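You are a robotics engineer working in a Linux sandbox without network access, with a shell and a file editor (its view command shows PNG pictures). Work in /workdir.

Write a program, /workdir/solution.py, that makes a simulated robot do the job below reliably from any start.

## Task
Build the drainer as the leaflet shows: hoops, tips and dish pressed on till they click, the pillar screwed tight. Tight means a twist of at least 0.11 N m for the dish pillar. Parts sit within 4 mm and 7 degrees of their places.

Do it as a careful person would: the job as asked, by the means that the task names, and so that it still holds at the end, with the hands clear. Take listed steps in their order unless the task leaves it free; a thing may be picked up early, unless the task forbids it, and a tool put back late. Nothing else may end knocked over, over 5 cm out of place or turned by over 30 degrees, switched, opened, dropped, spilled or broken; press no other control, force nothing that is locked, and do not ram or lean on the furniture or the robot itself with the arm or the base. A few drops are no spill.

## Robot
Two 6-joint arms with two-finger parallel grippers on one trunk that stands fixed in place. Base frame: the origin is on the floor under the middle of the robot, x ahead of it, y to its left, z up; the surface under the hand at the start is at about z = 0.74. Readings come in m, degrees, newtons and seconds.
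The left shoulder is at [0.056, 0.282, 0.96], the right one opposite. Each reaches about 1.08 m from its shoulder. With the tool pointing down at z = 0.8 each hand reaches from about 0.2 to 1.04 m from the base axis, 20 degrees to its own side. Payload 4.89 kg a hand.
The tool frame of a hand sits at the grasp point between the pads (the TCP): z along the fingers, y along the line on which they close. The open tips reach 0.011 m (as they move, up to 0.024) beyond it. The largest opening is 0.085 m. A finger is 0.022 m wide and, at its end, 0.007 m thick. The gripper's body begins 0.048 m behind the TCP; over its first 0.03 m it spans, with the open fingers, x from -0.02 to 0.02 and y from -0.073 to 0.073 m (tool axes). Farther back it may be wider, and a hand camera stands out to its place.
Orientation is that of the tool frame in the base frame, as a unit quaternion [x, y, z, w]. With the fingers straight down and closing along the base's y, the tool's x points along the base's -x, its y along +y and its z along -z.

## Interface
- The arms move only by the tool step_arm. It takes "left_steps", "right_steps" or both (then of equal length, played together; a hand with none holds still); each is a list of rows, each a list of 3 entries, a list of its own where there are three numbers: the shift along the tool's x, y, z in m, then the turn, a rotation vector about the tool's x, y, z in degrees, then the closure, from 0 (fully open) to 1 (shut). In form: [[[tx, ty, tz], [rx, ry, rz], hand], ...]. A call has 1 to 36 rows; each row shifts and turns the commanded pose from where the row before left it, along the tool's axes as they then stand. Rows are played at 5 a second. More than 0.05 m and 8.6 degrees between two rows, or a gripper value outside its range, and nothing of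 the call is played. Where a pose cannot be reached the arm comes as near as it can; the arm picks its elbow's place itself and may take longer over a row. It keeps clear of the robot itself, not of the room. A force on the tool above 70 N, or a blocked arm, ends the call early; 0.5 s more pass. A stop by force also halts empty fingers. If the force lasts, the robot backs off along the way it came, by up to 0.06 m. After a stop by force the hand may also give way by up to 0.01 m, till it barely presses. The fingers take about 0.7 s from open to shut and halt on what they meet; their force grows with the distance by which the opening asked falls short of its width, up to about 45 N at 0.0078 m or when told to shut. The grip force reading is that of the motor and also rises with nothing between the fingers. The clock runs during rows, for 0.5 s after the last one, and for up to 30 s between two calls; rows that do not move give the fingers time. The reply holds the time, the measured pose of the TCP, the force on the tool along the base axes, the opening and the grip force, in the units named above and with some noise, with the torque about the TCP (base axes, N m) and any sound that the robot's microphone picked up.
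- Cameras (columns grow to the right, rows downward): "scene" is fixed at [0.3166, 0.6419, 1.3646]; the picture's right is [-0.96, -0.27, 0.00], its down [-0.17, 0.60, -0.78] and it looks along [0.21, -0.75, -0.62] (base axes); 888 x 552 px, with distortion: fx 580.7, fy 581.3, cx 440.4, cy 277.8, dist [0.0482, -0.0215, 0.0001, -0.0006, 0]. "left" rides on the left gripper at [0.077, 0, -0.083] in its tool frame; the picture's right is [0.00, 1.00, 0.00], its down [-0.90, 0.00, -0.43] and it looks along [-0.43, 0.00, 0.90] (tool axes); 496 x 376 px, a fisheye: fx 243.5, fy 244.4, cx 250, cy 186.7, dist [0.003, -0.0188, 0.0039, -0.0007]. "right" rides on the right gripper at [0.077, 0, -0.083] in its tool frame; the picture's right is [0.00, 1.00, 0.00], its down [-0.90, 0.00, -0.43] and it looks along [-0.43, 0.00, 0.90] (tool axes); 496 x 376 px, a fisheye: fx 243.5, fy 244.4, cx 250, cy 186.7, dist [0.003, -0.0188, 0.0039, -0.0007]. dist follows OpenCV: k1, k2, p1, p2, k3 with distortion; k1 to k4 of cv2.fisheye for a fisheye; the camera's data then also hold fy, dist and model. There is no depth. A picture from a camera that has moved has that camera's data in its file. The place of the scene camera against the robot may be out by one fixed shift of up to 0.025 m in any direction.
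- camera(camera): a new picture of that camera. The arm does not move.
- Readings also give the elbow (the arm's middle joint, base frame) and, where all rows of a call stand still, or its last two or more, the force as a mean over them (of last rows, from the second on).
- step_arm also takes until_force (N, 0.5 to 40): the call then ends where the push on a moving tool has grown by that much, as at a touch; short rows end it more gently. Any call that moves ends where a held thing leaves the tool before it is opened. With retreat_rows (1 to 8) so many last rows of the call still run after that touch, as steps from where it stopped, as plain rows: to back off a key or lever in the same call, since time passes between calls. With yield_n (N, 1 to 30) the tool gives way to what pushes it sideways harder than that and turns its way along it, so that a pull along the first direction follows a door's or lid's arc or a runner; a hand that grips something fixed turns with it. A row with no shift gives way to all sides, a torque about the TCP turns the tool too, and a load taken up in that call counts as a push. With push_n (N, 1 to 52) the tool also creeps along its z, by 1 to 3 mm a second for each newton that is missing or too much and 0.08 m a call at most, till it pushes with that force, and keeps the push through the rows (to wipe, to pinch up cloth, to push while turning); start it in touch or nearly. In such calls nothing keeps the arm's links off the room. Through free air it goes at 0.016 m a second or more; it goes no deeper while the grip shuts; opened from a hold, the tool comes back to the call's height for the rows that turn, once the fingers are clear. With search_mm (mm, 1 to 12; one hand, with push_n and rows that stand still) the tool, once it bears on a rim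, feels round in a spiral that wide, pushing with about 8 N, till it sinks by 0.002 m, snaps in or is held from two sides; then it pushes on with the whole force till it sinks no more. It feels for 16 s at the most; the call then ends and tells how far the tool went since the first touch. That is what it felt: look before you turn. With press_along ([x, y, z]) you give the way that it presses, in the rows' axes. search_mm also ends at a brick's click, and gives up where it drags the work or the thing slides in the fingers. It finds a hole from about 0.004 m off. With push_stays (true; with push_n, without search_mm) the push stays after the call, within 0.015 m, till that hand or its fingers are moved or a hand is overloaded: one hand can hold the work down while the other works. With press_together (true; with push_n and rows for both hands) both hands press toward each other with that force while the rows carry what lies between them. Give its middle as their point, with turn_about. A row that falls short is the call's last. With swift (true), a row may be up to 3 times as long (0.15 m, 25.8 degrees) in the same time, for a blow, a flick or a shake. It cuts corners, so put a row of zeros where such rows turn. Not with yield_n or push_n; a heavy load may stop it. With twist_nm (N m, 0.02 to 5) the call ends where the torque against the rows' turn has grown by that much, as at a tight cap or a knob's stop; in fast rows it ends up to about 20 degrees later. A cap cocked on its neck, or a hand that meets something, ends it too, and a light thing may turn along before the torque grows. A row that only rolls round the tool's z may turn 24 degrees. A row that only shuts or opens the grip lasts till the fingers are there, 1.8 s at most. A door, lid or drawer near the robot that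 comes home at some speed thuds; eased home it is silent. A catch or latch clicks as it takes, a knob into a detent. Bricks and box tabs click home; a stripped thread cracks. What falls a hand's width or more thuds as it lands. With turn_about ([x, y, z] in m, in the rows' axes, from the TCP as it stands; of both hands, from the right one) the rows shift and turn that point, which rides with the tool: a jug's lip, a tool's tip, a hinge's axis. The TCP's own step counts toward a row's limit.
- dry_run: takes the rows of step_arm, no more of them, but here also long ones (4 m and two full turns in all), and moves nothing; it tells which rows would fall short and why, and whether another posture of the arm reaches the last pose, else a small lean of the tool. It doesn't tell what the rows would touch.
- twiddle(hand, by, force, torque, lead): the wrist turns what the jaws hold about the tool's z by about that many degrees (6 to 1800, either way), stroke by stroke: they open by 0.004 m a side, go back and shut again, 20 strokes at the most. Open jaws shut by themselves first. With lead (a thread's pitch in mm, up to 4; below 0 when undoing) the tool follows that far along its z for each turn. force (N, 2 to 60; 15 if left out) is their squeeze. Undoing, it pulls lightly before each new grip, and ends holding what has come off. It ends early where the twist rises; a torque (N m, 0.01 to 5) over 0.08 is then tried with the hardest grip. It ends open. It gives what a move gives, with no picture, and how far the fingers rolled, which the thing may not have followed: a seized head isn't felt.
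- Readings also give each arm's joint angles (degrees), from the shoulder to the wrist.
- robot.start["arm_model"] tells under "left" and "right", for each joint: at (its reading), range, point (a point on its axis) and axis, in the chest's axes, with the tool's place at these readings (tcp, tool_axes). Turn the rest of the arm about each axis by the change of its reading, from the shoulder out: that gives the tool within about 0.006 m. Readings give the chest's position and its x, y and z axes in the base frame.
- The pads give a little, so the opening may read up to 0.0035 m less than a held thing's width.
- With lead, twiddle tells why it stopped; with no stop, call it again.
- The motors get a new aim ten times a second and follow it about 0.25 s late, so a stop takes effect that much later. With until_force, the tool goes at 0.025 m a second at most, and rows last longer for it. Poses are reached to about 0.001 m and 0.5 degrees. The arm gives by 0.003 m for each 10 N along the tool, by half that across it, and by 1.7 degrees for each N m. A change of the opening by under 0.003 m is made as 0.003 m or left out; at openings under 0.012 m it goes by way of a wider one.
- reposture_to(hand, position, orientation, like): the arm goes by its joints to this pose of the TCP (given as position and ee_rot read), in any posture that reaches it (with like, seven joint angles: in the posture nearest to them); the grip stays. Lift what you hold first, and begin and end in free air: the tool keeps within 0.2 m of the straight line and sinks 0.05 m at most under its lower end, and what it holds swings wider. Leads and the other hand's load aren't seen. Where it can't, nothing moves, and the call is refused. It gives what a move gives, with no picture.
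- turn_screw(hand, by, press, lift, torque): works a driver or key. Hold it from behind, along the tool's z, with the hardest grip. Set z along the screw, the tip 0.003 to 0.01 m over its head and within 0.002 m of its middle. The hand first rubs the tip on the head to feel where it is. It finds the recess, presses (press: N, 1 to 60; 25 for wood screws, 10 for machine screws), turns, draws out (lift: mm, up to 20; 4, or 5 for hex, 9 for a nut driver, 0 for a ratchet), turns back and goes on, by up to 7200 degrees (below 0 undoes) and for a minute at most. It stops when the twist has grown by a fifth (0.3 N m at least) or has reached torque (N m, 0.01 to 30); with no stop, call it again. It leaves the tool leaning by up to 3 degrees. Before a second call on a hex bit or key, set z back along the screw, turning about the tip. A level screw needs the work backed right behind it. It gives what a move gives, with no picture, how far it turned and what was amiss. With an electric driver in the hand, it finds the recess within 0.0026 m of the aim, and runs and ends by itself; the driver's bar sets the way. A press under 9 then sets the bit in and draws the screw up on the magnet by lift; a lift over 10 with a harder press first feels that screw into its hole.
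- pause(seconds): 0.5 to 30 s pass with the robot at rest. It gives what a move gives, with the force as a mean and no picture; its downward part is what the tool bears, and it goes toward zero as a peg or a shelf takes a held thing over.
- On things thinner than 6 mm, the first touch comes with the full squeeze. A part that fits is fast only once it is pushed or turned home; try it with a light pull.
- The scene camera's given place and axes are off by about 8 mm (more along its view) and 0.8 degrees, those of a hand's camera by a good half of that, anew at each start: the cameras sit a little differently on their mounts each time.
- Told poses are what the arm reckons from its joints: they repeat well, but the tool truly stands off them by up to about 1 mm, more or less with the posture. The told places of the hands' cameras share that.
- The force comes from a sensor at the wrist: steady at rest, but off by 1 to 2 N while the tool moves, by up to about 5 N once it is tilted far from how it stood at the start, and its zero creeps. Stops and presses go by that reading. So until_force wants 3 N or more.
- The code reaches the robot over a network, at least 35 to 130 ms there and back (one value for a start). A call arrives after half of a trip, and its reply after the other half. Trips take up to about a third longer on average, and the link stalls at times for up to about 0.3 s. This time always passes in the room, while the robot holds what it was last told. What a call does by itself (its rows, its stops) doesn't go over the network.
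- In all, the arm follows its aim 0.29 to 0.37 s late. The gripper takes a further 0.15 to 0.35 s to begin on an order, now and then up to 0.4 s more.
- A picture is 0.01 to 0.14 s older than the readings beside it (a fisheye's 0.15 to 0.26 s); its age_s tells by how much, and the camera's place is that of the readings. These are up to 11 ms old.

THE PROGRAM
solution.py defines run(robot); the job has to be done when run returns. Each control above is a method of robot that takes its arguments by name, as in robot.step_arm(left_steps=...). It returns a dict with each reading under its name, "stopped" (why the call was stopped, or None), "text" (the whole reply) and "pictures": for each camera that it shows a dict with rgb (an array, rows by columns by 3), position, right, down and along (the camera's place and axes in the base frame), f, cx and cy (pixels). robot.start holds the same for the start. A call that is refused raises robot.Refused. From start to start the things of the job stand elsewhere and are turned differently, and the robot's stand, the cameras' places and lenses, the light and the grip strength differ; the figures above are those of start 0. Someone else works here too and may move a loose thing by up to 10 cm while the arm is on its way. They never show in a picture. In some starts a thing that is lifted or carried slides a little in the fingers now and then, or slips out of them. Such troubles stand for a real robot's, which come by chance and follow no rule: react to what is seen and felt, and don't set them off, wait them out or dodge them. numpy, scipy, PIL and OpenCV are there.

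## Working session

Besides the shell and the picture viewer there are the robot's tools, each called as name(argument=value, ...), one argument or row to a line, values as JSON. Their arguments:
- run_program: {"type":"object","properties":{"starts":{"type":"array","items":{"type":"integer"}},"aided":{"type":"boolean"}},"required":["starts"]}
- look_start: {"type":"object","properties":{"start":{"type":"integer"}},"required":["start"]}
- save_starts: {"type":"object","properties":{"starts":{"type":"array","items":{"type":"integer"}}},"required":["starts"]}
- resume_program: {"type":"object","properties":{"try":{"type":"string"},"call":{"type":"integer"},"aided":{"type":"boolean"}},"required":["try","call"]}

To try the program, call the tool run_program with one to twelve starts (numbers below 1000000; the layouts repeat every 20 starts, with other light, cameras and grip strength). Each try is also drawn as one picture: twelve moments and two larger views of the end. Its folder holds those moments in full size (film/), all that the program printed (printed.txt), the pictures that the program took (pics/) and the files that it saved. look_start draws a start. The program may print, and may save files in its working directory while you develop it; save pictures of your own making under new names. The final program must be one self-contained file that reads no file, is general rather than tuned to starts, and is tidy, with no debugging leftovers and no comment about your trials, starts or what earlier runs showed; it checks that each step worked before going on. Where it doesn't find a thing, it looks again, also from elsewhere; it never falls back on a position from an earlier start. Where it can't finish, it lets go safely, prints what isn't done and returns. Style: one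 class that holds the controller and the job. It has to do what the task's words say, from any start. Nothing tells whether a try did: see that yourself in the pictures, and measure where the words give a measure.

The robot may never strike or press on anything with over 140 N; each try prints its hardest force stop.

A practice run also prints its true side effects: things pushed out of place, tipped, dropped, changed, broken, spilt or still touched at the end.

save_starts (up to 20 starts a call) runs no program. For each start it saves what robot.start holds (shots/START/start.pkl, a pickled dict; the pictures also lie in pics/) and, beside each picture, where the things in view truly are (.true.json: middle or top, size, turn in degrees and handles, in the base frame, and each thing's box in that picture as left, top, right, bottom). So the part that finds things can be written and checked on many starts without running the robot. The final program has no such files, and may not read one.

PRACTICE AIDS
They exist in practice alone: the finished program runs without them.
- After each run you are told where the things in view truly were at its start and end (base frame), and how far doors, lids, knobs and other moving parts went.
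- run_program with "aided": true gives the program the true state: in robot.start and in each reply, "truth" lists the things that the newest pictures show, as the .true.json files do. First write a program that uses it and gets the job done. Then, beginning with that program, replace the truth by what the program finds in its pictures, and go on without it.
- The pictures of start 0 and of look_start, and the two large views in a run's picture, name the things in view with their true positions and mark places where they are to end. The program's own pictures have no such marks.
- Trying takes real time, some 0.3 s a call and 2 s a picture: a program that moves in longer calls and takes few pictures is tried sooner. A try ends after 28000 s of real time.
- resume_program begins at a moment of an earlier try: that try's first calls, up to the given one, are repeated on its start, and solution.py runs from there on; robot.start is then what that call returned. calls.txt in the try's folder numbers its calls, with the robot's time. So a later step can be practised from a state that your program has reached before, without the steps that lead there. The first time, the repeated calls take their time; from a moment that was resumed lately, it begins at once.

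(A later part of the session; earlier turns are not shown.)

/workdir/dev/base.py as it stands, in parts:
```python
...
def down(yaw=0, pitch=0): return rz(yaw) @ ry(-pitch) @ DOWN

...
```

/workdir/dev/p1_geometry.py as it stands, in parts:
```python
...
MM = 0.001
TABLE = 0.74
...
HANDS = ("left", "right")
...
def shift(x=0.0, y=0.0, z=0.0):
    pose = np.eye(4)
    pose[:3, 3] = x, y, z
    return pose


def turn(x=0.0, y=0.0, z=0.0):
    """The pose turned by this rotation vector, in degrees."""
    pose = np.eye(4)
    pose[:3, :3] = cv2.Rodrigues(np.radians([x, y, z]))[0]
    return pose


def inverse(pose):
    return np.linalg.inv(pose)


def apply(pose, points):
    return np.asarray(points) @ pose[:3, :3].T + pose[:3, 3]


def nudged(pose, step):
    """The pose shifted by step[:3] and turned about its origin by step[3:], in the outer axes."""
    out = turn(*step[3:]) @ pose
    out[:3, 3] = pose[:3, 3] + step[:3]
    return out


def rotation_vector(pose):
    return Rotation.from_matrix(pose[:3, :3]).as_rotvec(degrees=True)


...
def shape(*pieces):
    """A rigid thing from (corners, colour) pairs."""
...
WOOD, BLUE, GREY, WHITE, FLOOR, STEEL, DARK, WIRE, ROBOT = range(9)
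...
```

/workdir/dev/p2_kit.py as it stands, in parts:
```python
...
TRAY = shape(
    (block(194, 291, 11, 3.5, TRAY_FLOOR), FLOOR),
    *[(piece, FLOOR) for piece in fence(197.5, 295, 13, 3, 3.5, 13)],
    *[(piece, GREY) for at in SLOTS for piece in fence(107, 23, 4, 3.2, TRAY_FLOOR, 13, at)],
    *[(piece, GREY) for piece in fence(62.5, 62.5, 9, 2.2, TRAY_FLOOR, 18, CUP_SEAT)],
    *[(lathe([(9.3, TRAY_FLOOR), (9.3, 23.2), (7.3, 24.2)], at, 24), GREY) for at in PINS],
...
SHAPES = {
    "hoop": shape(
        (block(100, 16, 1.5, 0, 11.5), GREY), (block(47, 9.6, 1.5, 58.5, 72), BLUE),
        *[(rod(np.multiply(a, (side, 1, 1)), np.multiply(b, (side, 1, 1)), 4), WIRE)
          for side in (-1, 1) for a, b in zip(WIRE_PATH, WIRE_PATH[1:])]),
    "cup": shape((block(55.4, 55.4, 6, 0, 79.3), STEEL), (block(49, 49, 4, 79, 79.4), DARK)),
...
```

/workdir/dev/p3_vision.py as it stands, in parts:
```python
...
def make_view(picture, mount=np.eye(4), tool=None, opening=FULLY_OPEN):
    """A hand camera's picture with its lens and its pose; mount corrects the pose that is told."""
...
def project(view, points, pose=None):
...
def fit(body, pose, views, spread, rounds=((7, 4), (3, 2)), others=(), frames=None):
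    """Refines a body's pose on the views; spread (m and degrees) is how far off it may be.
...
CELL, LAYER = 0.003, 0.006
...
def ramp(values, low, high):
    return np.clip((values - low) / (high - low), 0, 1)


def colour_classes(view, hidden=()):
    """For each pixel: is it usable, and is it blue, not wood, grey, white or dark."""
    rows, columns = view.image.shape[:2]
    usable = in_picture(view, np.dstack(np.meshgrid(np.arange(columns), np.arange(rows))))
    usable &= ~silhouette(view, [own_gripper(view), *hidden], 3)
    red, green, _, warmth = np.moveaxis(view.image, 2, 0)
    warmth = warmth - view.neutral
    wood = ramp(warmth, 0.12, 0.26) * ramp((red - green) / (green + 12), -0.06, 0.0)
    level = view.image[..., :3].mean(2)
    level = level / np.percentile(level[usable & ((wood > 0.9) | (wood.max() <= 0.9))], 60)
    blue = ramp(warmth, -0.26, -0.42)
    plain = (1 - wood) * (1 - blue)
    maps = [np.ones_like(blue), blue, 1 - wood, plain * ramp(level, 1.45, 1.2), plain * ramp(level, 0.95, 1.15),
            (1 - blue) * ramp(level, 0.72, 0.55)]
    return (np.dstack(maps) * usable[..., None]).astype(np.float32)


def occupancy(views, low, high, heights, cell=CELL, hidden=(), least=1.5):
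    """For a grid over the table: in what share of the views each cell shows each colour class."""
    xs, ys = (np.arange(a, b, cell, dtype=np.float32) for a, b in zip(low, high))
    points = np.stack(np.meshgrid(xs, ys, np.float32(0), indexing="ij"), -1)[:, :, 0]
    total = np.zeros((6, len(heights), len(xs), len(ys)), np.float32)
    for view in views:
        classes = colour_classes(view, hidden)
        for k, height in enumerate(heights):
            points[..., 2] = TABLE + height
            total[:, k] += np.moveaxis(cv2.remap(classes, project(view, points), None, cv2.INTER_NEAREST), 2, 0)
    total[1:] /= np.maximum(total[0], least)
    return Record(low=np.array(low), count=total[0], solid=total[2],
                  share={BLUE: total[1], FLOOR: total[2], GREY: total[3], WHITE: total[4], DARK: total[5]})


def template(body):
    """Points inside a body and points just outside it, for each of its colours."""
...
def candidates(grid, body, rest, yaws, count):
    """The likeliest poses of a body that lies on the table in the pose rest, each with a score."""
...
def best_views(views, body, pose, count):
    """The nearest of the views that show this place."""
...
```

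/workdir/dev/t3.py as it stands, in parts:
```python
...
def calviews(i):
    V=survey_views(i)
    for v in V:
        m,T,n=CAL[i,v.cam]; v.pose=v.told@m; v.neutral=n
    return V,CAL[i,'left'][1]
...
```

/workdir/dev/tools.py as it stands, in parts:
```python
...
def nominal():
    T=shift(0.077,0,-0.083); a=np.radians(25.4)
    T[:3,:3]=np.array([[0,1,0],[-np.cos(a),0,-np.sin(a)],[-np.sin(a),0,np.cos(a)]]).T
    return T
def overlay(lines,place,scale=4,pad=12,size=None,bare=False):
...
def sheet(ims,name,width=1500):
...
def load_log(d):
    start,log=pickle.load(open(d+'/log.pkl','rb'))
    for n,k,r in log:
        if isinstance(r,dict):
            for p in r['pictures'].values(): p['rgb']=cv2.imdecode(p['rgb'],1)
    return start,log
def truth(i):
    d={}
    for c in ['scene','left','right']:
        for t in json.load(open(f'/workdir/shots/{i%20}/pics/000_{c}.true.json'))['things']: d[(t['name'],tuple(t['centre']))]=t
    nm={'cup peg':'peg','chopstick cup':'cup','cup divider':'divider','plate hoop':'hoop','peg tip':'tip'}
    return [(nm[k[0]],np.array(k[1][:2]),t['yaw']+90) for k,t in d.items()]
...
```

View /workdir/v/s.png

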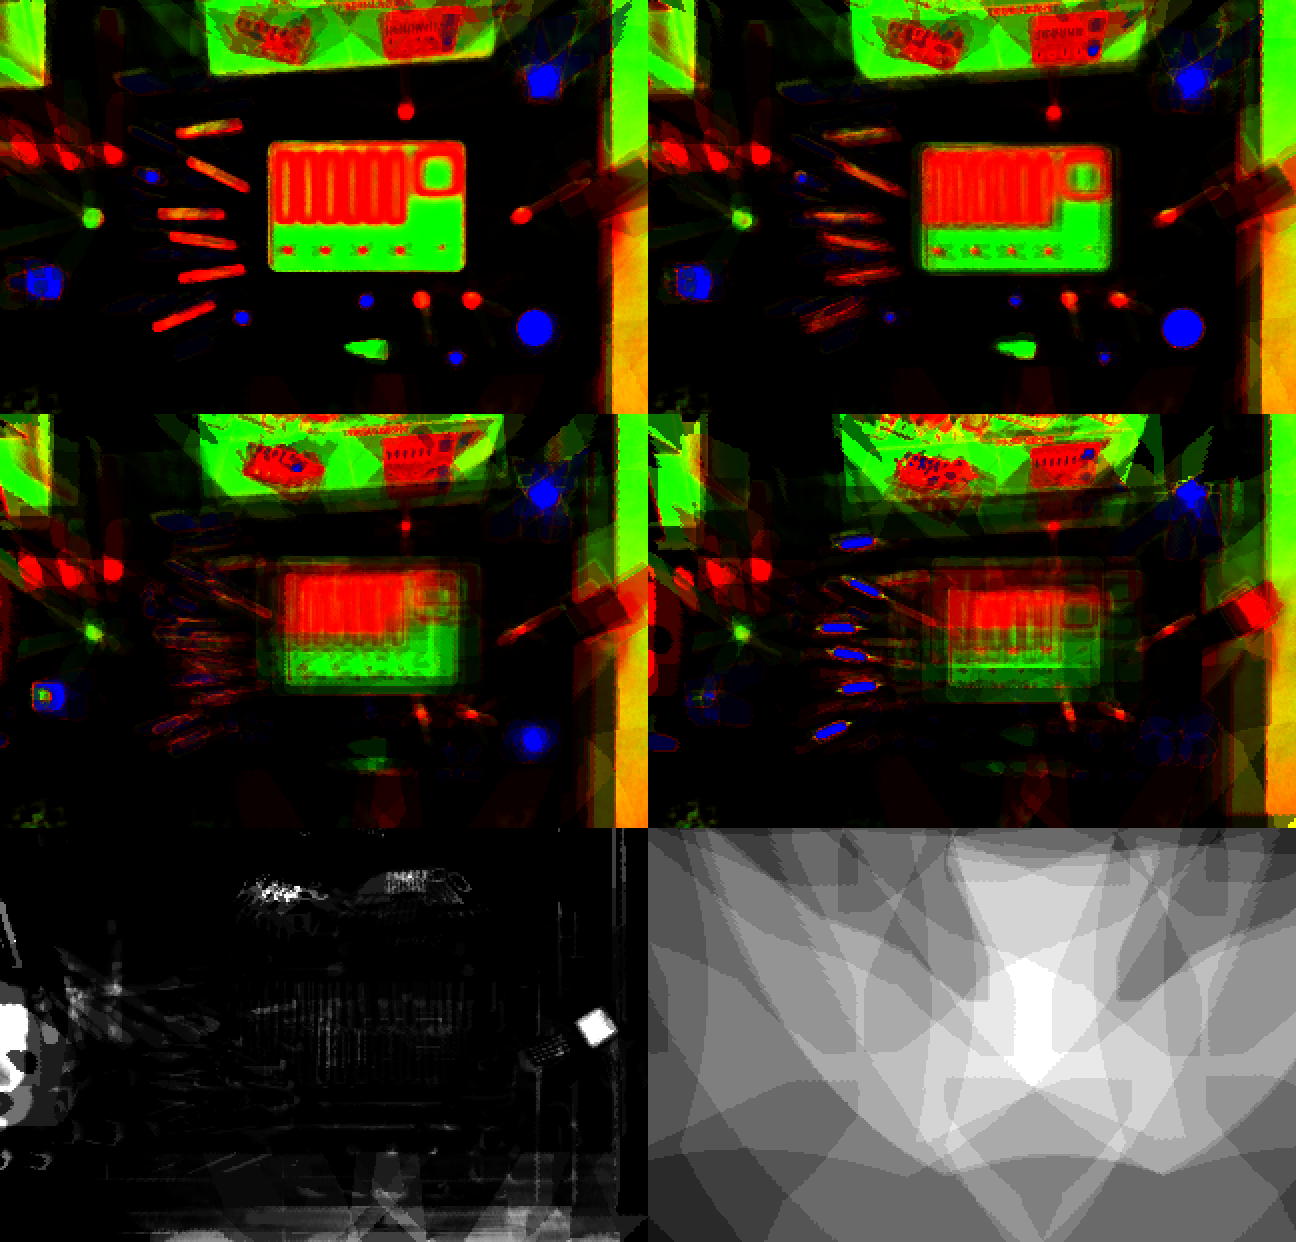

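```bash
cd /workdir && cat > dev/t4.py <<'EOF'
__name__='x'
exec(open('/workdir/dev/t3.py').read())
for i in (3,4,7,8,10,13,18):
  V,T=calviews(i)
  S=[V[k] for k in (0,1,2,3,4,7,10,11,12,13,14,17)]
  lo=(0.33,T[1,3]-.42); hi=(0.95,T[1,3]+.55)
  g=occupancy(S,lo,hi,np.arange(0.003,0.1,LAYER))
  tr=truth(i)
  rests={k:np.eye(4) for k in SHAPES}; rests['pillar']=shift(z=.0147)@turn(y=90)@shift(z=-.025)
  yaws={'hoop':range(0,180,6),'cup':range(0,90,10),'divider':range(0,90,10),'pillar':range(0,360,15)}
  cnt={'hoop':6,'peg':4,'tip':4}
  print('start',i)
  for k,b in SHAPES.items():
    C=candidates(g,b,rests[k],yaws.get(k,[0]),cnt.get(k,1)+4); R=[]
    for sc,p in C:
        f=fit(b,p,best_views(S,b,p,4),[.004,.004,0,0,0,8 if k in yaws else 0],((5,3),(2.5,2)))
        d=min([(np.linalg.norm(f.pose[:2,3]-xy),n) for n,xy,y in tr if n==k] or [(9,'')])
        R.append((f.quality,sc,d[0]))
    R.sort(reverse=True); n=cnt.get(k,1)
    print('  %-8s'%k,' '.join('%.2f/%.2f%s'%(q,s,'(%.1f)'%(d*1e3) if d<.02 else '') for q,s,d in R[:n]),' | ',' '.join('%.2f/%.2f%s'%(q,s,'(%.1f)'%(d*1e3) if d<.02 else '') for q,s,d in R[n:n+2]))
EOF
python dev/t4.py
```

```text
start 3
  hoop     0.90/0.72(1.1) 0.89/0.70(1.6) 0.88/0.70(0.9) 0.88/0.66(1.1) 0.78/0.62(0.9) 0.76/0.63(0.6)  |  0.34/0.26 0.33/0.26
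  cup      0.85/0.72(0.5)  |  0.23/0.30 0.23/0.64
  divider  0.98/0.63(1.0)  |  0.26/0.47 0.20/0.44
  pillar   0.95/0.79  |  0.34/0.61 0.22/0.55
  dish     0.97/0.73  |  0.45/0.51 0.29/0.49
  peg      0.83/0.70(0.4) 0.82/0.57(1.2) 0.80/0.69(1.3) 0.76/0.67(0.7)  |  0.16/0.45 0.11/0.56
  tip      0.94/0.71(1.1) 0.94/0.80(0.6) 0.93/0.69(0.2) 0.92/0.73(0.9)  |  0.36/0.41 0.31/0.44
start 4
  hoop     0.93/0.66(0.6) 0.89/0.64(0.4) 0.83/0.71(1.5) 0.82/0.57(2.2) 0.81/0.65(1.0) 0.80/0.56(1.2)  |  0.29/0.27 0.29/0.25
  cup      0.79/0.72(0.8)  |  0.39/0.19 0.24/0.21
  divider  0.93/0.64(1.0)  |  0.29/0.46 0.22/0.49
  pillar   0.85/0.78  |  0.31/0.57 0.21/0.57
  dish     0.97/0.72  |  0.45/0.53 0.22/0.50
  peg      0.80/0.62(1.4) 0.72/0.70(2.1) 0.70/0.67(1.2) 0.59/0.72(1.4)  |  0.22/0.51 0.17/0.30
  tip      0.94/0.73(0.6) 0.92/0.80(0.9) 0.92/0.75(0.3) 0.90/0.72(0.7)  |  0.41/0.51 0.40/0.51
start 7
  hoop     0.94/0.69(0.9) 0.87/0.67(0.8) 0.82/0.70(1.0) 0.78/0.60(1.6) 0.76/0.73(1.0) 0.74/0.58(1.7)  |  0.25/0.26 0.24/0.27
  cup      0.74/0.75(1.2)  |  0.22/0.22 0.18/0.18
  divider  0.92/0.67(0.4)  |  0.32/0.46 0.23/0.43
  pillar   0.73/0.82  |  0.34/0.62 0.09/0.71
  dish     0.86/0.67  |  0.35/0.53 0.19/0.48
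  peg      0.87/0.68(0.8) 0.85/0.76(0.9) 0.70/0.73(1.1) 0.64/0.46(0.5)  |  0.12/0.49 0.09/0.41
  tip      0.93/0.63(0.3) 0.89/0.70(1.6) 0.89/0.68(1.4) 0.84/0.62(1.4)  |  0.44/0.52 0.38/0.46
start 8
  hoop     0.85/0.58(1.6) 0.83/0.62(1.4) 0.81/0.64(2.4) 0.77/0.66(1.0) 0.75/0.66(1.9) 0.72/0.53(1.3)  |  0.24/0.26 0.20/0.25
  cup      0.72/0.68(1.2)  |  0.27/0.65 0.25/0.35
  divider  0.94/0.63(0.5)  |  0.37/0.38 0.31/0.35
  pillar   0.72/0.81  |  0.22/0.55 0.12/0.57
  dish     0.91/0.71  |  0.41/0.50 0.25/0.52
  peg      0.95/0.75(0.9) 0.67/0.68(1.6) 0.63/0.64(1.5) 0.62/0.58(2.7)  |  0.19/0.45 0.14/0.45
  tip      0.89/0.66(1.3) 0.87/0.69(0.7) 0.87/0.69(0.5) 0.85/0.63(0.3)  |  0.40/0.55 0.38/0.45
start 10
  hoop     0.97/0.58(0.7) 0.89/0.52(1.6) 0.88/0.63(0.3) 0.85/0.57(1.0) 0.83/0.52(1.0) 0.74/0.43(1.8)  |  0.23/0.26 0.15/0.21
  cup      0.81/0.72(0.6)  |  0.27/0.30 0.22/0.29
  divider  0.93/0.59(0.6)  |  0.26/0.42 0.18/0.46
  pillar   0.34/0.70  |  0.16/0.57 0.13/0.73
  dish     0.97/0.74  |  0.42/0.50 0.25/0.47
  peg      0.92/0.72(0.6) 0.78/0.65(2.1) 0.74/0.74(1.5) 0.59/0.42(1.2)  |  0.29/0.28 0.12/0.43
  tip      0.94/0.67(1.2) 0.94/0.65(0.6) 0.94/0.63(1.1) 0.91/0.66(1.8)  |  0.47/0.54 0.42/0.44
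start 13
  hoop     0.94/0.57(0.4) 0.88/0.44(0.1) 0.87/0.53(0.1) 0.86/0.67(0.3) 0.86/0.56(0.5) 0.80/0.44(0.7)  |  0.25/0.26 0.23/0.26
  cup      0.82/0.70(0.8)  |  0.30/0.27 0.26/0.61
  divider  0.97/0.62(1.1)  |  0.19/0.51 0.17/0.43
  pillar   0.89/0.81  |  0.23/0.62 0.06/0.62
  dish     0.96/0.72  |  0.40/0.56 0.30/0.50
  peg      0.91/0.48(1.9) 0.83/0.67(1.6) 0.81/0.68(0.4) 0.51/0.55(1.2)  |  0.33/0.40 0.07/0.39
  tip      0.92/0.57(0.6) 0.92/0.63(0.7) 0.88/0.58(0.6) 0.86/0.57(1.0)  |  0.49/0.52 0.35/0.43
start 18
  hoop     0.92/0.65(1.1) 0.91/0.63(1.0) 0.85/0.43(0.3) 0.84/0.55(1.7) 0.82/0.63(1.5) 0.75/0.56(1.2)  |  0.29/0.22 0.26/0.24
  cup      0.73/0.55(1.0)  |  0.30/0.34 0.24/0.65
  divider  0.76/0.58(0.3)  |  0.23/0.40 0.20/0.50
  pillar   0.36/0.58  |  0.26/0.59 0.06/0.71
  dish     0.96/0.73  |  0.43/0.53 0.31/0.42
  peg      0.86/0.69(0.5) 0.74/0.68(0.8) 0.58/0.44(1.1) 0.24/0.41  |  0.16/0.37 0.14/0.39
  tip      0.92/0.66(0.4) 0.92/0.58(0.5) 0.92/0.57(1.0) 0.92/0.59(0.7)  |  0.40/0.54 0.38/0.43
```

```bash
cd /workdir && cat > dev/t5.py <<'EOF'
__name__='x'
exec(open('/workdir/dev/t3.py').read())
ims=[]
for i in (10,18):
  V,T=calviews(i)
  print(i,T[:2,3],[(n,xy) for n,xy,y in truth(i) if n=='peg'])
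  ims+=[V[k].rgb[::-1,::-1] for k in (1,2,3,4,12,13)]
sheet(ims,'/workdir/v/s.png',1500)
EOF
python dev/t5.py
```

```text
10 [ 0.69066397 -0.01979619] [('peg', array([ 0.479, -0.322])), ('peg', array([ 0.681, -0.291])), ('peg', array([0.833, 0.08 ])), ('peg', array([ 0.509, -0.261]))]
18 [0.58983958 0.02969807] [('peg', array([ 0.738, -0.113])), ('peg', array([ 0.65 , -0.194])), ('peg', array([ 0.389, -0.281])), ('peg', array([ 0.788, -0.291]))]
```

View /workdir/v/s.png

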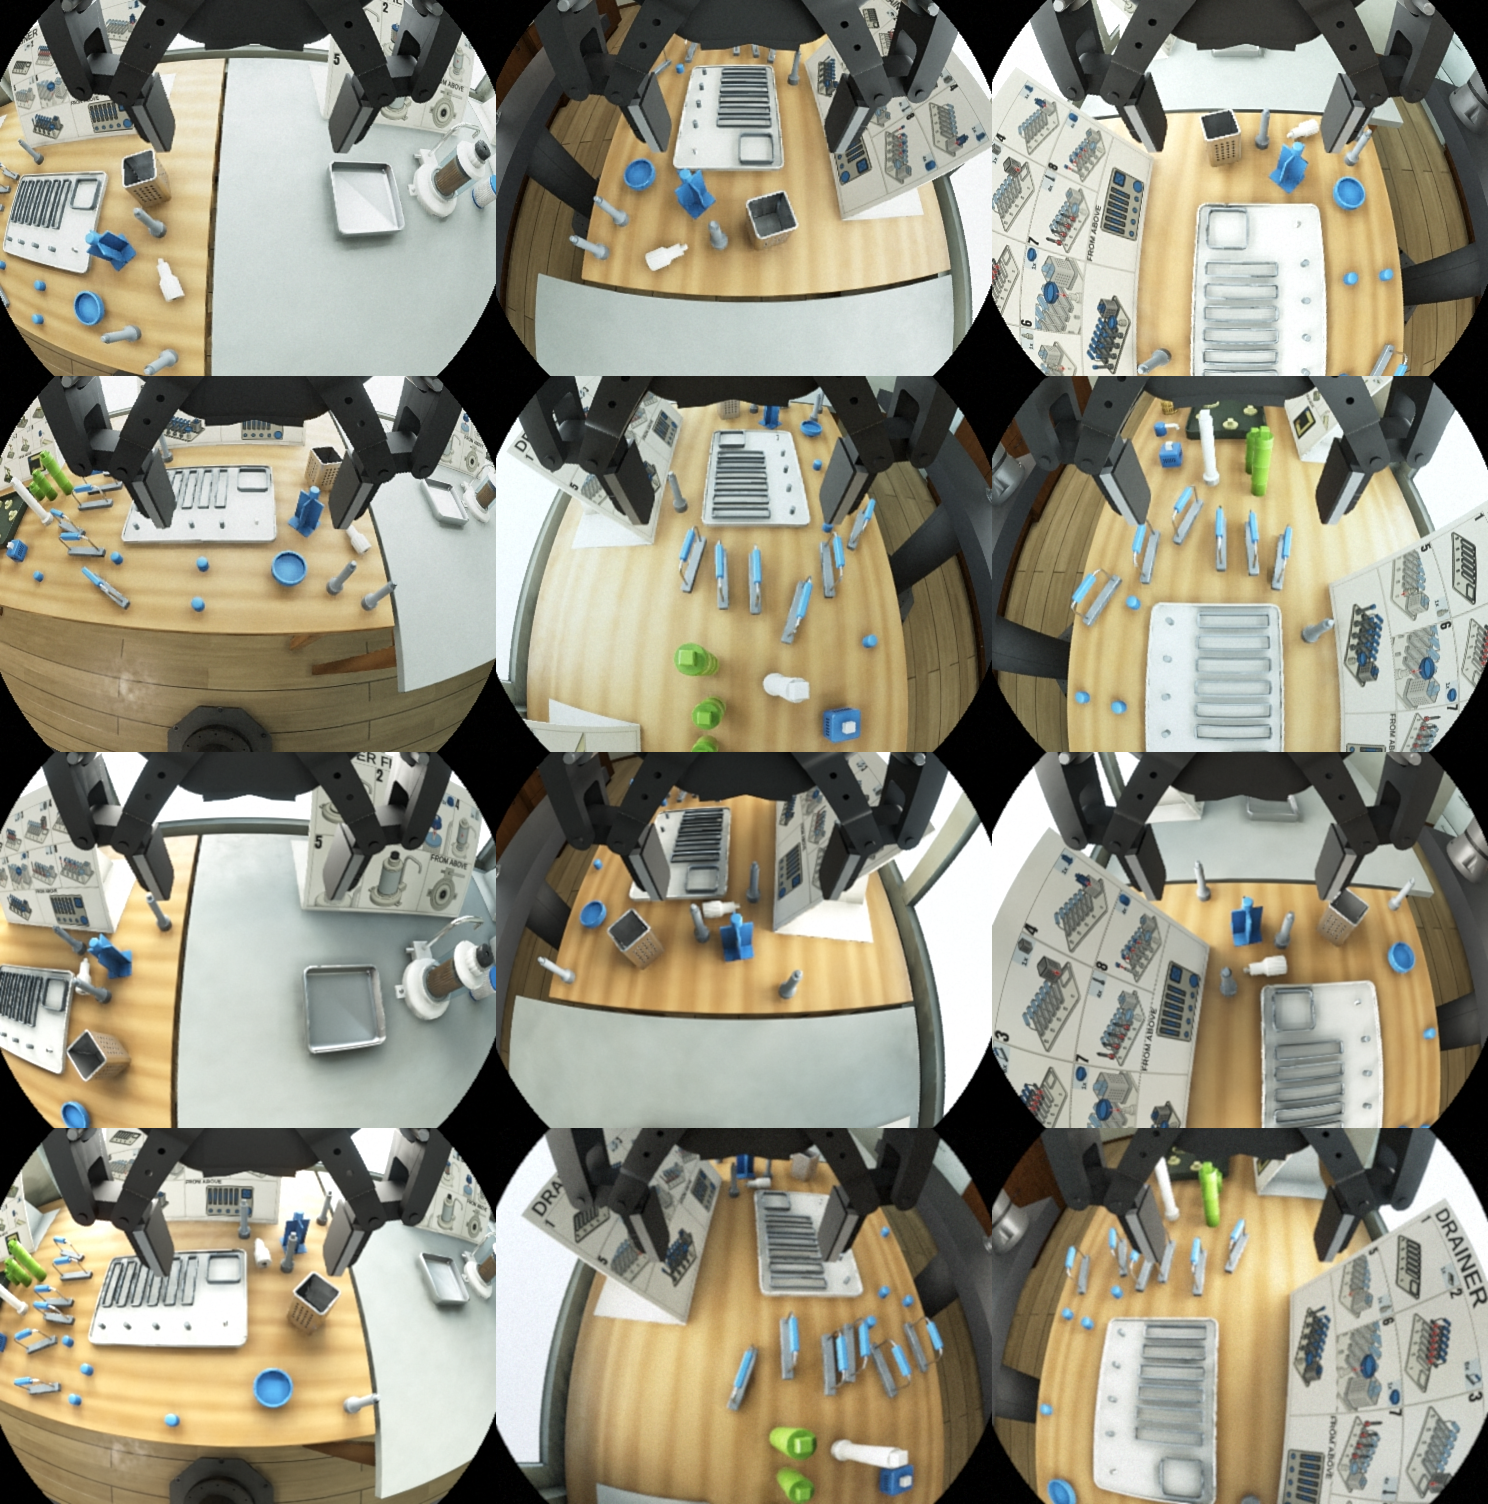

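```bash
cd /workdir && cat > dev/t6.py <<'EOF'
exec(open('/workdir/dev/tools.py').read())
np.set_printoptions(suppress=True,linewidth=200)
start,log=load_log('/workdir/runs/004_start3')
def tool(r,h):
    T=shift(*r[h+'_position']); T[:3,:3]=Rotation.from_quat(r[h+'_ee_rot']).as_matrix(); return T
cmd={h:tool(start,h) for h in HANDS}; last=start
for n,k,r in log:
    if n=='step_arm':
        h='left' if 'left_steps' in k else 'right'; M=tool(last,h)
        for t,w,c in k[h+'_steps']:
            cmd[h]=cmd[h]@shift(*t)@turn(*w); M=M@shift(*t)@turn(*w)
        T=tool(r,h)
        print(h,len(k[h+'_steps']),'dt %.1f'%(r['time_s']-last['time_s']),'meas-dead',((T-cmd[h])[:3,3]*1e3).round(1),rotation_vector(T@inverse(cmd[h])).round(2),'meas-rel',((T-M)[:3,3]*1e3).round(1),rotation_vector(T@inverse(M)).round(2),r[h+'_force'])
        last=r
    elif n=='camera':
        p=r['pictures'][k['camera']]; v=make_view(p); D=inverse(tool(last,k['camera']))@v.told
        print('      cam',(D[:3,3]*1e3).round(1),rotation_vector(inverse(nominal())@D).round(2),p.get('age_s'))
print(log[1][2]['text']); print(log[2][2]['text']); print({k:v for k,v in log[2][2]['pictures']['right'].items() if k!='rgb'})
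EOF
python dev/t6.py | head -70; grep -il "dry_run" runs/*/calls.txt; grep -h -A3 "dry_run" runs/00[23]*/printed.txt | head -20
```

```text
left 10 dt 2.7 meas-dead [ 0.5 -0.3 -0.3] [ 0.   -0.11  0.  ] meas-rel [ 0.5 -0.3 -0.3] [ 0.   -0.11  0.  ] [-0.2, 0.0, 0.1]
right 7 dt 2.1 meas-dead [ 0.1 -0.4 -0.1] [0.11 0.   0.  ] meas-rel [ 0.1 -0.4 -0.2] [0.11 0.   0.  ] [-0.4, 0.4, 0.1]
      cam [ 76.8   0.4 -83. ] [-0.12 -0.12 -0.04] 0.199
right 6 dt 1.9 meas-dead [ 0.3  0.1 -1.1] [ 0.11  0.11 -0.  ] meas-rel [ 0.2  0.5 -0.9] [ 0.    0.11 -0.  ] [-0.4, 0.0, -0.1]
      cam [ 76.7   0.1 -83.1] [-0.18 -0.04 -0.03] 0.193
right 13 dt 3.4 meas-dead [0.2 0.1 0.2] [-0.13  0.2  -0.08] meas-rel [-0.1  0.   1.1] [-0.24  0.08 -0.08] [0.0, -0.4, -0.7]
      cam [ 77.   -0.2 -82.7] [-0.06 -0.05  0.  ] 0.211
right 24 dt 5.6 meas-dead [ 0.3 -0.   1.4] [ 0.03 -0.13  0.08] meas-rel [-0.2 -0.1  1.7] [ 0.16 -0.32  0.16] [-0.2, -0.6, 0.0]
      cam [ 76.7   0.2 -82.7] [-0.17  0.03 -0.06] 0.213
right 13 dt 3.3 meas-dead [ 0.2 -0.5  1.8] [ 0.15 -0.13 -0.03] meas-rel [-0.1 -0.1  1. ] [ 0.11  0.   -0.11] [0.3, 0.4, 0.1]
      cam [ 76.8   0.1 -82.7] [-0.09 -0.08 -0.02] 0.214
right 15 dt 3.8 meas-dead [ 0.5 -0.5  1.8] [-0.08 -0.01 -0.14] meas-rel [ 0.  -0.2 -0.6] [-0.23  0.12 -0.11] [-0.5, 0.0, 0.1]
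      cam [ 77.1   0.  -82.8] [-0.22  0.1   0.02] 0.2
right 8 dt 2.3 meas-dead [ 0.2 -0.3  2.7] [ 0.18 -0.01  0.09] meas-rel [-0.3  0.2  0.9] [ 0.26 -0.    0.23] [-0.2, -0.1, -0.2]
      cam [ 76.7   0.3 -82.8] [-0.11 -0.1   0.  ] 0.206
right 8 dt 2.4 meas-dead [ 0.  -0.8  2.8] [-0.05 -0.01  0.09] meas-rel [-0.2 -0.5  0.1] [-0.23  0.    0.  ] [0.2, -0.1, -0.5]
      cam [ 76.9  -0.  -82.7] [-0.08  0.   -0.01] 0.222
right 8 dt 2.4 meas-dead [-0.2 -0.3  2.9] [-0.15 -0.06  0.11] meas-rel [-0.2  0.5  0.1] [-0.1  -0.05  0.03] [0.2, -0.1, -0.2]
      cam [ 77.   -0.1 -82.6] [-0.06 -0.07 -0.01] 0.205
right 8 dt 2.3 meas-dead [ 0.  -0.7  2.8] [-0.12 -0.22  0.06] meas-rel [ 0.2 -0.4 -0.1] [ 0.03 -0.16 -0.05] [0.0, 0.2, -0.5]
      cam [ 77.   -0.2 -82.9] [-0.02  0.05  0.13] 0.221
right 15 dt 3.8 meas-dead [-0.3 -0.5  2.3] [-0.12 -0.11  0.06] meas-rel [ 0.2 -0.1 -0.4] [-0.    0.11  0.  ] [-0.2, -0.1, -0.4]
right 13 dt 3.3 meas-dead [ 0.3 -0.8  1.6] [-0.01  0.01  0.18] meas-rel [-0.  -0.1 -1.5] [0.11 0.11 0.11] [0.0, 0.1, -0.3]
left 6 dt 1.8 meas-dead [ 0.3 -0.3  0.5] [0.   0.11 0.  ] meas-rel [ 0.3 -0.1  0.5] [0.   0.23 0.  ] [-0.9, 0.4, -0.1]
      cam [ 77.5  -0.3 -83.3] [-0.12 -0.09 -0.05] 0.221
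left 6 dt 2.0 meas-dead [-0.1  0.2 -0.6] [-0.23  0.11 -0.  ] meas-rel [-0.4  0.5 -0.7] [-0.23  0.   -0.  ] [0.0, 0.3, 0.4]
      cam [ 77.4  -0.4 -83.6] [-0.18 -0.01 -0.02] 0.239
left 13 dt 3.4 meas-dead [-0.3 -0.2  0.3] [-0.07  0.11  0.16] meas-rel [-0.2 -0.4  0.5] [0.16 0.   0.16] [-0.9, 0.5, -0.1]
      cam [ 76.6  -0.5 -83. ] [-0.14 -0.01 -0.01] 0.227
left 24 dt 5.5 meas-dead [-0.1  0.1  1.3] [0.18 0.03 0.16] meas-rel [-0.3  0.3  0.7] [ 0.24 -0.08 -0.  ] [-0.4, 0.6, 0.4]
      cam [ 77.    0.6 -83.1] [ 0.06 -0.08 -0.  ] 0.228
left 13 dt 3.4 meas-dead [-0.3 -0.4  0.5] [-0.05  0.15 -0.07] meas-rel [-0.2  0.3 -1. ] [-0.23  0.11 -0.23] [-0.3, 0.3, 0.1]
      cam [ 77.8  -0.3 -82.9] [-0.19 -0.02 -0.02] 0.229
left 15 dt 3.7 meas-dead [-0.5  0.1  0.4] [-0.24  0.28  0.14] meas-rel [0.3 0.8 0.2] [-0.19  0.13  0.2 ] [-1.2, 0.4, 0.0]
      cam [ 77.    1.  -83.7] [-0.01 -0.03 -0.02] 0.229
left 8 dt 2.4 meas-dead [-0.7 -0.6  0.8] [-0.03 -0.13  0.16] meas-rel [-0.2 -0.7  0.4] [ 0.21 -0.41  0.03] [-0.8, 0.5, 0.4]
      cam [ 77.5   0.1 -83.4] [-0.01 -0.05  0.04] 0.235
left 8 dt 2.3 meas-dead [-0.1 -0.6  1.1] [-0.03 -0.01 -0.07] meas-rel [0.6 0.  0.3] [-0.    0.11 -0.23] [0.1, 0.6, 0.1]
      cam [ 77.6  -0.2 -83. ] [-0.1  -0.03 -0.06] 0.217
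left 8 dt 2.4 meas-dead [ 0.3 -0.6  1.4] [0.02 0.09 0.01] meas-rel [ 0.4 -0.   0.3] [0.05 0.1  0.08] [0.1, 0.5, 1.1]
      cam [ 77.2  -0.9 -82.9] [-0.18  0.05 -0.  ] 0.223
left 8 dt 2.3 meas-dead [-0.3 -0.2  1.4] [ 0.09 -0.01 -0.04] meas-rel [-0.6  0.4  0. ] [ 0.07 -0.09 -0.04] [-1.0, 0.8, 0.3]
      cam [ 76.6  -0.1 -83.2] [-0.1   0.01 -0.1 ] 0.239
left 15 dt 3.8 meas-dead [-0.4 -0.1  0.8] [-0.14 -0.24 -0.15] meas-rel [-0.1  0.3 -0.8] [-0.23 -0.23 -0.11] [-0.2, 0.3, -0.1]
left 13 dt 3.3 meas-dead [-0.5  0.3  1. ] [ 0.09 -0.12 -0.26] meas-rel [-1.4 -0.   2. ] [ 0.23  0.11 -0.11] [-0.7, -0.4, 0.7]
time_s: 4.8
left_position: [0.3995, 0.5798, 1.0497]
left_ee_rot: [0.0, 1.0, 0.0, 0.001]
left_force: [-0.4, 0.1, 0.2]
left_wrist_torque: [0.0, -0.05, 0.02]
left_gripper_width: 0.0852
left_grip_force: 0.0
left_joint angles: [-46.1, -18.5, 0.0, 119.0, 100.5, 90.0, -46.1]
left_elbow: [-0.029, 0.3178, 1.363]
right_position: [0.4501, -0.4004, 1.0198]
right_ee_rot: [0.0, 1.0, 0.001, 0.0]
right_force: [-0.4, 0.4, 0.1]
right_wrist_torque: [-0.05, -0.05, 0.01]
right_gripper_width: 0.0852
right_grip_force: 0.0
right_joint angles: [-17.2, -15.0, 0.0, 121.1, 106.1, 89.9, -17.2]
right_elbow: [-0.0429, -0.381, 1.3709]
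right joints allow a turn about the tool's z of: [190.0, -150.0]
chest position: [-0.0001, -0.0001, 0.9601]
chest axes: [[1.0, -0.0001, 0.0], [0.0001, 1.0, 0.0], [0.0, 0.0, 1.0]]
taken
{'position': array([ 0.3733, -0.4002,  1.1028]), 'right': array([ 0.0003,  1.    , -0.0002]), 'down': array([ 0.9025, -0.0001,  0.4308]), 'along': array([ 0.4308, -0.0004, -0.9025]), 'f': 243.5, 'cx': 250.0, 'cy': 186.7, 'fy': 244.4, 'dist': array([ 0.003 , -0.0188,  0.0039, -0.0007]), 'model': 'fisheye', 'age_s': 0.199}
```

```bash
cd /workdir && python - <<'EOF'
import re
s=open('dev/p3_vision.py').read()
# one class for everything that is neither wood nor blue
s=s.replace('''    """For each pixel: is it usable, and is it blue, not wood, grey, white or dark."""''','''    """For each pixel: is it usable, and is it blue, not wood, neither of these, or dark."""''')
s=s.replace('''    plain = (1 - wood) * (1 - blue)
    maps = [np.ones_like(blue), blue, 1 - wood, plain * ramp(level, 1.45, 1.2), plain * ramp(level, 0.95, 1.15),
            (1 - blue) * ramp(level, 0.72, 0.55)]
''','''    maps = [np.ones_like(blue), blue, 1 - wood, (1 - wood) * (1 - blue), (1 - blue) * ramp(level, 0.72, 0.55)]
''')
s=s.replace("total = np.zeros((6, len","total = np.zeros((5, len")
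s=s.replace("GREY: total[3], WHITE: total[4], DARK: total[5]})","GREY: total[3], WHITE: total[3], DARK: total[4]})")
s+='''

def freedom(kind, pose, distance):
    """How far a part that rests on the table may be from this pose, for fit."""
    if upright(pose):
        return [distance, distance, 0, 0, 0, 2000 * distance if KINDS[kind].symmetry else 0]
    return [distance, distance, 0.0005, 1, 1, 2500 * distance]


def overlap(a, b):
    """Whether two parts would take up the same room."""
    inner = np.vstack([points[0] for points in template(KINDS[b.kind].shape).values()])
    points = apply(inverse(a.pose) @ b.pose, inner)
    near = np.min([(points @ s.faces[:, :3].T + s.faces[:, 3]).max(1) for s in KINDS[a.kind].shape.solids], 0)
    return np.mean(near < 0.002) > 0.12


def identify(views, wanted, low, high, known):
    """Finds up to wanted[kind] parts between two corners of the table, besides the known things."""
    grid = occupancy(views, low, high, np.arange(LAYER / 2, 0.1, LAYER), hidden=known)
    parts = []

    def missing(kind):
        return wanted[kind] - sum(part.kind == kind for part in parts)

    for fallen in (False, True):
        guesses = []
        for kind in filter(missing, wanted):
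            body, period = KINDS[kind].shape, 360 if fallen else KINDS[kind].symmetry
            for rest in KINDS[kind].fallen if fallen else [np.eye(4)]:
                yaws = np.arange(0, period or 1, 0.3 / body.radius)
                for _, pose in candidates(grid, body, rest, yaws, missing(kind) + 4):
                    starts = [pose] + [nudged(pose, [*(d * pose[:2, 2]), 0, 0, 0, 0]) for d in (-0.006, 0.006) if fallen]
                    starts += [about(apply(start, body.middle), turn(z=180)) @ start for start in starts if fallen]
                    near = best_views(views, body, pose, 4)
                    best = max((fit(body, start, near, freedom(kind, pose, 0.004), ((5, 3), (2.5, 2)), known)
                                for start in starts), key=lambda found: found.quality)
                    guesses.append(Record(kind=kind, pose=best.pose, quality=best.quality))
        for guess in sorted(guesses, key=lambda guess: -guess.quality):
            if (guess.quality > KINDS[guess.kind].convincing and missing(guess.kind)
                    and not any(overlap(guess, part) or overlap(part, guess) for part in parts)):
                parts.append(guess)
    return parts
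'''
open('dev/p3_vision.py','w').write(s)

s=open('dev/p1_geometry.py').read()
s=s.replace('''def rotation_vector(pose):''','''def about(point, pose):
    """The same turn, but about this point."""
    return shift(*point) @ pose @ shift(*-np.asarray(point))


def upright(pose):
    return pose[2, 2] > 0.9


def rotation_vector(pose):''')
open('dev/p1_geometry.py','w').write(s)

s=open('dev/p2_kit.py').read()
s+='''

def part_kind(name, count, symmetry, width, hold, play, convincing, falls):
    """symmetry: the turn that leaves it alike (0 if round); width: where the finger tips hold it, at the
    height hold; play: the gap to each finger on the way in; falls: the turns that lay it down."""
    body, fallen = SHAPES[name], []
    for fall in falls:
        pose = turn(*fall) @ shift(*-body.middle)
        fallen.append(shift(z=-apply(pose, body.corners)[:, 2].min()) @ pose)
    return name, Record(shape=body, count=count, symmetry=symmetry, width=width * MM, hold=hold * MM, play=play * MM,
                        height=body.corners[:, 2].max(), convincing=convincing, fallen=fallen)


KINDS = dict([
    part_kind("hoop", 6, 180, 9.6, 52, 5, 0.5, [(93, 0, 0)]),
    part_kind("cup", 1, 90, 55.4, 55, 7, 0.5, [(0, 90, 0)]),
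    part_kind("divider", 1, 90, 15.6, 77, 6, 0.55, [(0, 90, 0)]),
    part_kind("pillar", 1, 0, 18.9, 37, 6, 0.5, [(0, 90, 0)]),
    part_kind("dish", 1, 0, 56.8, 10, 7, 0.62, [(0, 180, 0)]),
    part_kind("peg", 4, 0, 14.2, 57, 7, 0.45, [(0, 95, 0)]),
    part_kind("tip", 4, 0, 18.8, 3.5, 6, 0.65, [(0, 90, 0)])])
'''
open('dev/p2_kit.py','w').write(s)
EOF
cat > dev/t4.py <<'EOF'
__name__='x'
exec(open('/workdir/dev/t3.py').read())
out={}
for i in (1,3,4,7,8,10,13,18):
  V,T=calviews(i); t=time.time()
  S=[V[k] for k in (0,1,2,3,4,7,10,11,12,13,14,17)]
  lo=(0.33,T[1,3]-.42); hi=(0.95,T[1,3]+.55)
  P=identify(S,{k:v.count for k,v in KINDS.items()},lo,hi,[(TRAY,T)])
  tr=truth(i); out[i]=P
  print('start',i,len(P),round(time.time()-t,1),end=' ')
  for k in KINDS:
    print(k,end=' ')
    for p in P:
      if p.kind==k:
        d=min([np.linalg.norm(p.pose[:2,3]-xy) for n,xy,y in tr if n==k] or [0])
        print('%.2f%s%s'%(p.quality,'' if d<.003 else '(!%.0f)'%(d*1e3),'' if upright(p.pose) else 'L'),end=' ')
  print()
pickle.dump(out,open('/workdir/dev/parts4.pkl','wb'))
EOF
python dev/t4.py
```

```text
start 1 18 3.2 hoop 0.93 0.89 0.87 0.85 0.84 0.82 cup 0.82 divider 0.94 pillar 0.82L dish 0.95 peg 0.96 0.96 0.95 0.86 tip 0.94 0.92 0.90 0.90 
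start 3 18 3.1 hoop 0.91 0.89 0.87 0.86 0.78 0.76 cup 0.85 divider 0.98 pillar 0.97L dish 0.97 peg 0.83 0.82 0.80 0.76 tip 0.94 0.94 0.93 0.92 
start 4 18 2.3 hoop 0.92 0.89 0.82 0.82 0.81 0.81 cup 0.79 divider 0.92 pillar 0.58 dish 0.97 peg 0.80 0.72 0.70 0.58 tip 0.94 0.92 0.92 0.90 
start 7 18 2.1 hoop 0.94 0.86 0.82 0.78 0.76 0.73 cup 0.74 divider 0.92 pillar 0.51 dish 0.86 peg 0.87 0.85 0.70 0.64 tip 0.93 0.89 0.89 0.84 
start 8 18 2.8 hoop 0.85 0.83 0.81 0.76 0.75 0.73 cup 0.72 divider 0.93 pillar 0.83L dish 0.91 peg 0.95 0.67 0.64 0.62 tip 0.89 0.87 0.87 0.85 
start 10 17 3.7 hoop 0.97 0.89 0.88 0.86 0.83 0.73 cup 0.81 divider 0.95 pillar 0.93L dish 0.97 peg 0.92 0.78 0.74 tip 0.94 0.94 0.94 0.91 
start 13 18 2.9 hoop 0.94 0.89 0.87 0.87 0.86 0.80 cup 0.82 divider 0.97 pillar 0.84L dish 0.96 peg 0.91 0.86 0.81 0.51 tip 0.92 0.92 0.88 0.86 
start 18 17 3.8 hoop 0.92 0.91 0.84 0.84 0.81 0.75 cup 0.73 divider 0.91 pillar 0.86L dish 0.96 peg 0.86 0.74 0.72 tip 0.92 0.92 0.92 0.92 
```

```bash
cd /workdir && cat > dev/t5.py <<'EOF'
__name__='x'
exec(open('/workdir/dev/t3.py').read())
ims=[]
for i in (10,18,13,4):
  V,T=calviews(i)
  S=[V[k] for k in (0,1,2,3,4,7,10,11,12,13,14,17)]
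  lo=(0.33,T[1,3]-.42); hi=(0.95,T[1,3]+.55)
  g=occupancy(S,lo,hi,np.arange(0.003,0.1,LAYER),hidden=[(TRAY,T)]); b=SHAPES['peg']
  C=candidates(g,b,np.eye(4),[0],30)
  for n,xy,y in truth(i):
    if n!='peg': continue
    k=np.argmin([np.linalg.norm(p[:2,3]-xy) for s,p in C]); p=shift(*xy,TABLE)
    f=fit(b,p,best_views(S,b,p,4),[.004,.004,0,0,0,0],((5,3),(2.5,2)))
    print(i,xy,'rank',k,'score %.2f'%C[k][0],'d %.1f'%(1e3*np.linalg.norm(C[k][1][:2,3]-xy)),'q %.2f'%f.quality)
    if f.quality<.62: ims+=overlay(f.lines,lambda l:project(l.view,apply(f.pose,l.points)),size=300)
sheet(ims,'/workdir/v/s.png',1500)
EOF
python dev/t5.py
```

```text
10 [ 0.479 -0.322] rank 1 score 0.72 d 1.3 q 0.73
10 [ 0.681 -0.291] rank 14 score 0.34 d 1.8 q 0.59
10 [0.833 0.08 ] rank 2 score 0.64 d 1.3 q 0.78
10 [ 0.509 -0.261] rank 0 score 0.75 d 2.1 q 0.92
18 [ 0.738 -0.113] rank 2 score 0.65 d 1.3 q 0.74
18 [ 0.65  -0.194] rank 0 score 0.72 d 1.6 q 0.88
18 [ 0.389 -0.281] rank 3 score 0.64 d 1.6 q 0.71
18 [ 0.788 -0.291] rank 12 score 0.37 d 2.9 q 0.56
13 [0.744 0.11 ] rank 2 score 0.66 d 0.3 q 0.81
13 [ 0.591 -0.224] rank 5 score 0.56 d 1.3 q 0.51
13 [ 0.682 -0.119] rank 0 score 0.69 d 1.7 q 0.85
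13 [ 0.418 -0.181] rank 4 score 0.58 d 2.8 q 0.91
4 [ 0.745 -0.357] rank 4 score 0.64 d 1.3 q 0.59
4 [ 0.686 -0.326] rank 3 score 0.66 d 1.6 q 0.70
4 [ 0.743 -0.257] rank 2 score 0.66 d 2.4 q 0.73
4 [ 0.538 -0.365] rank 0 score 0.72 d 1.6 q 0.80
```

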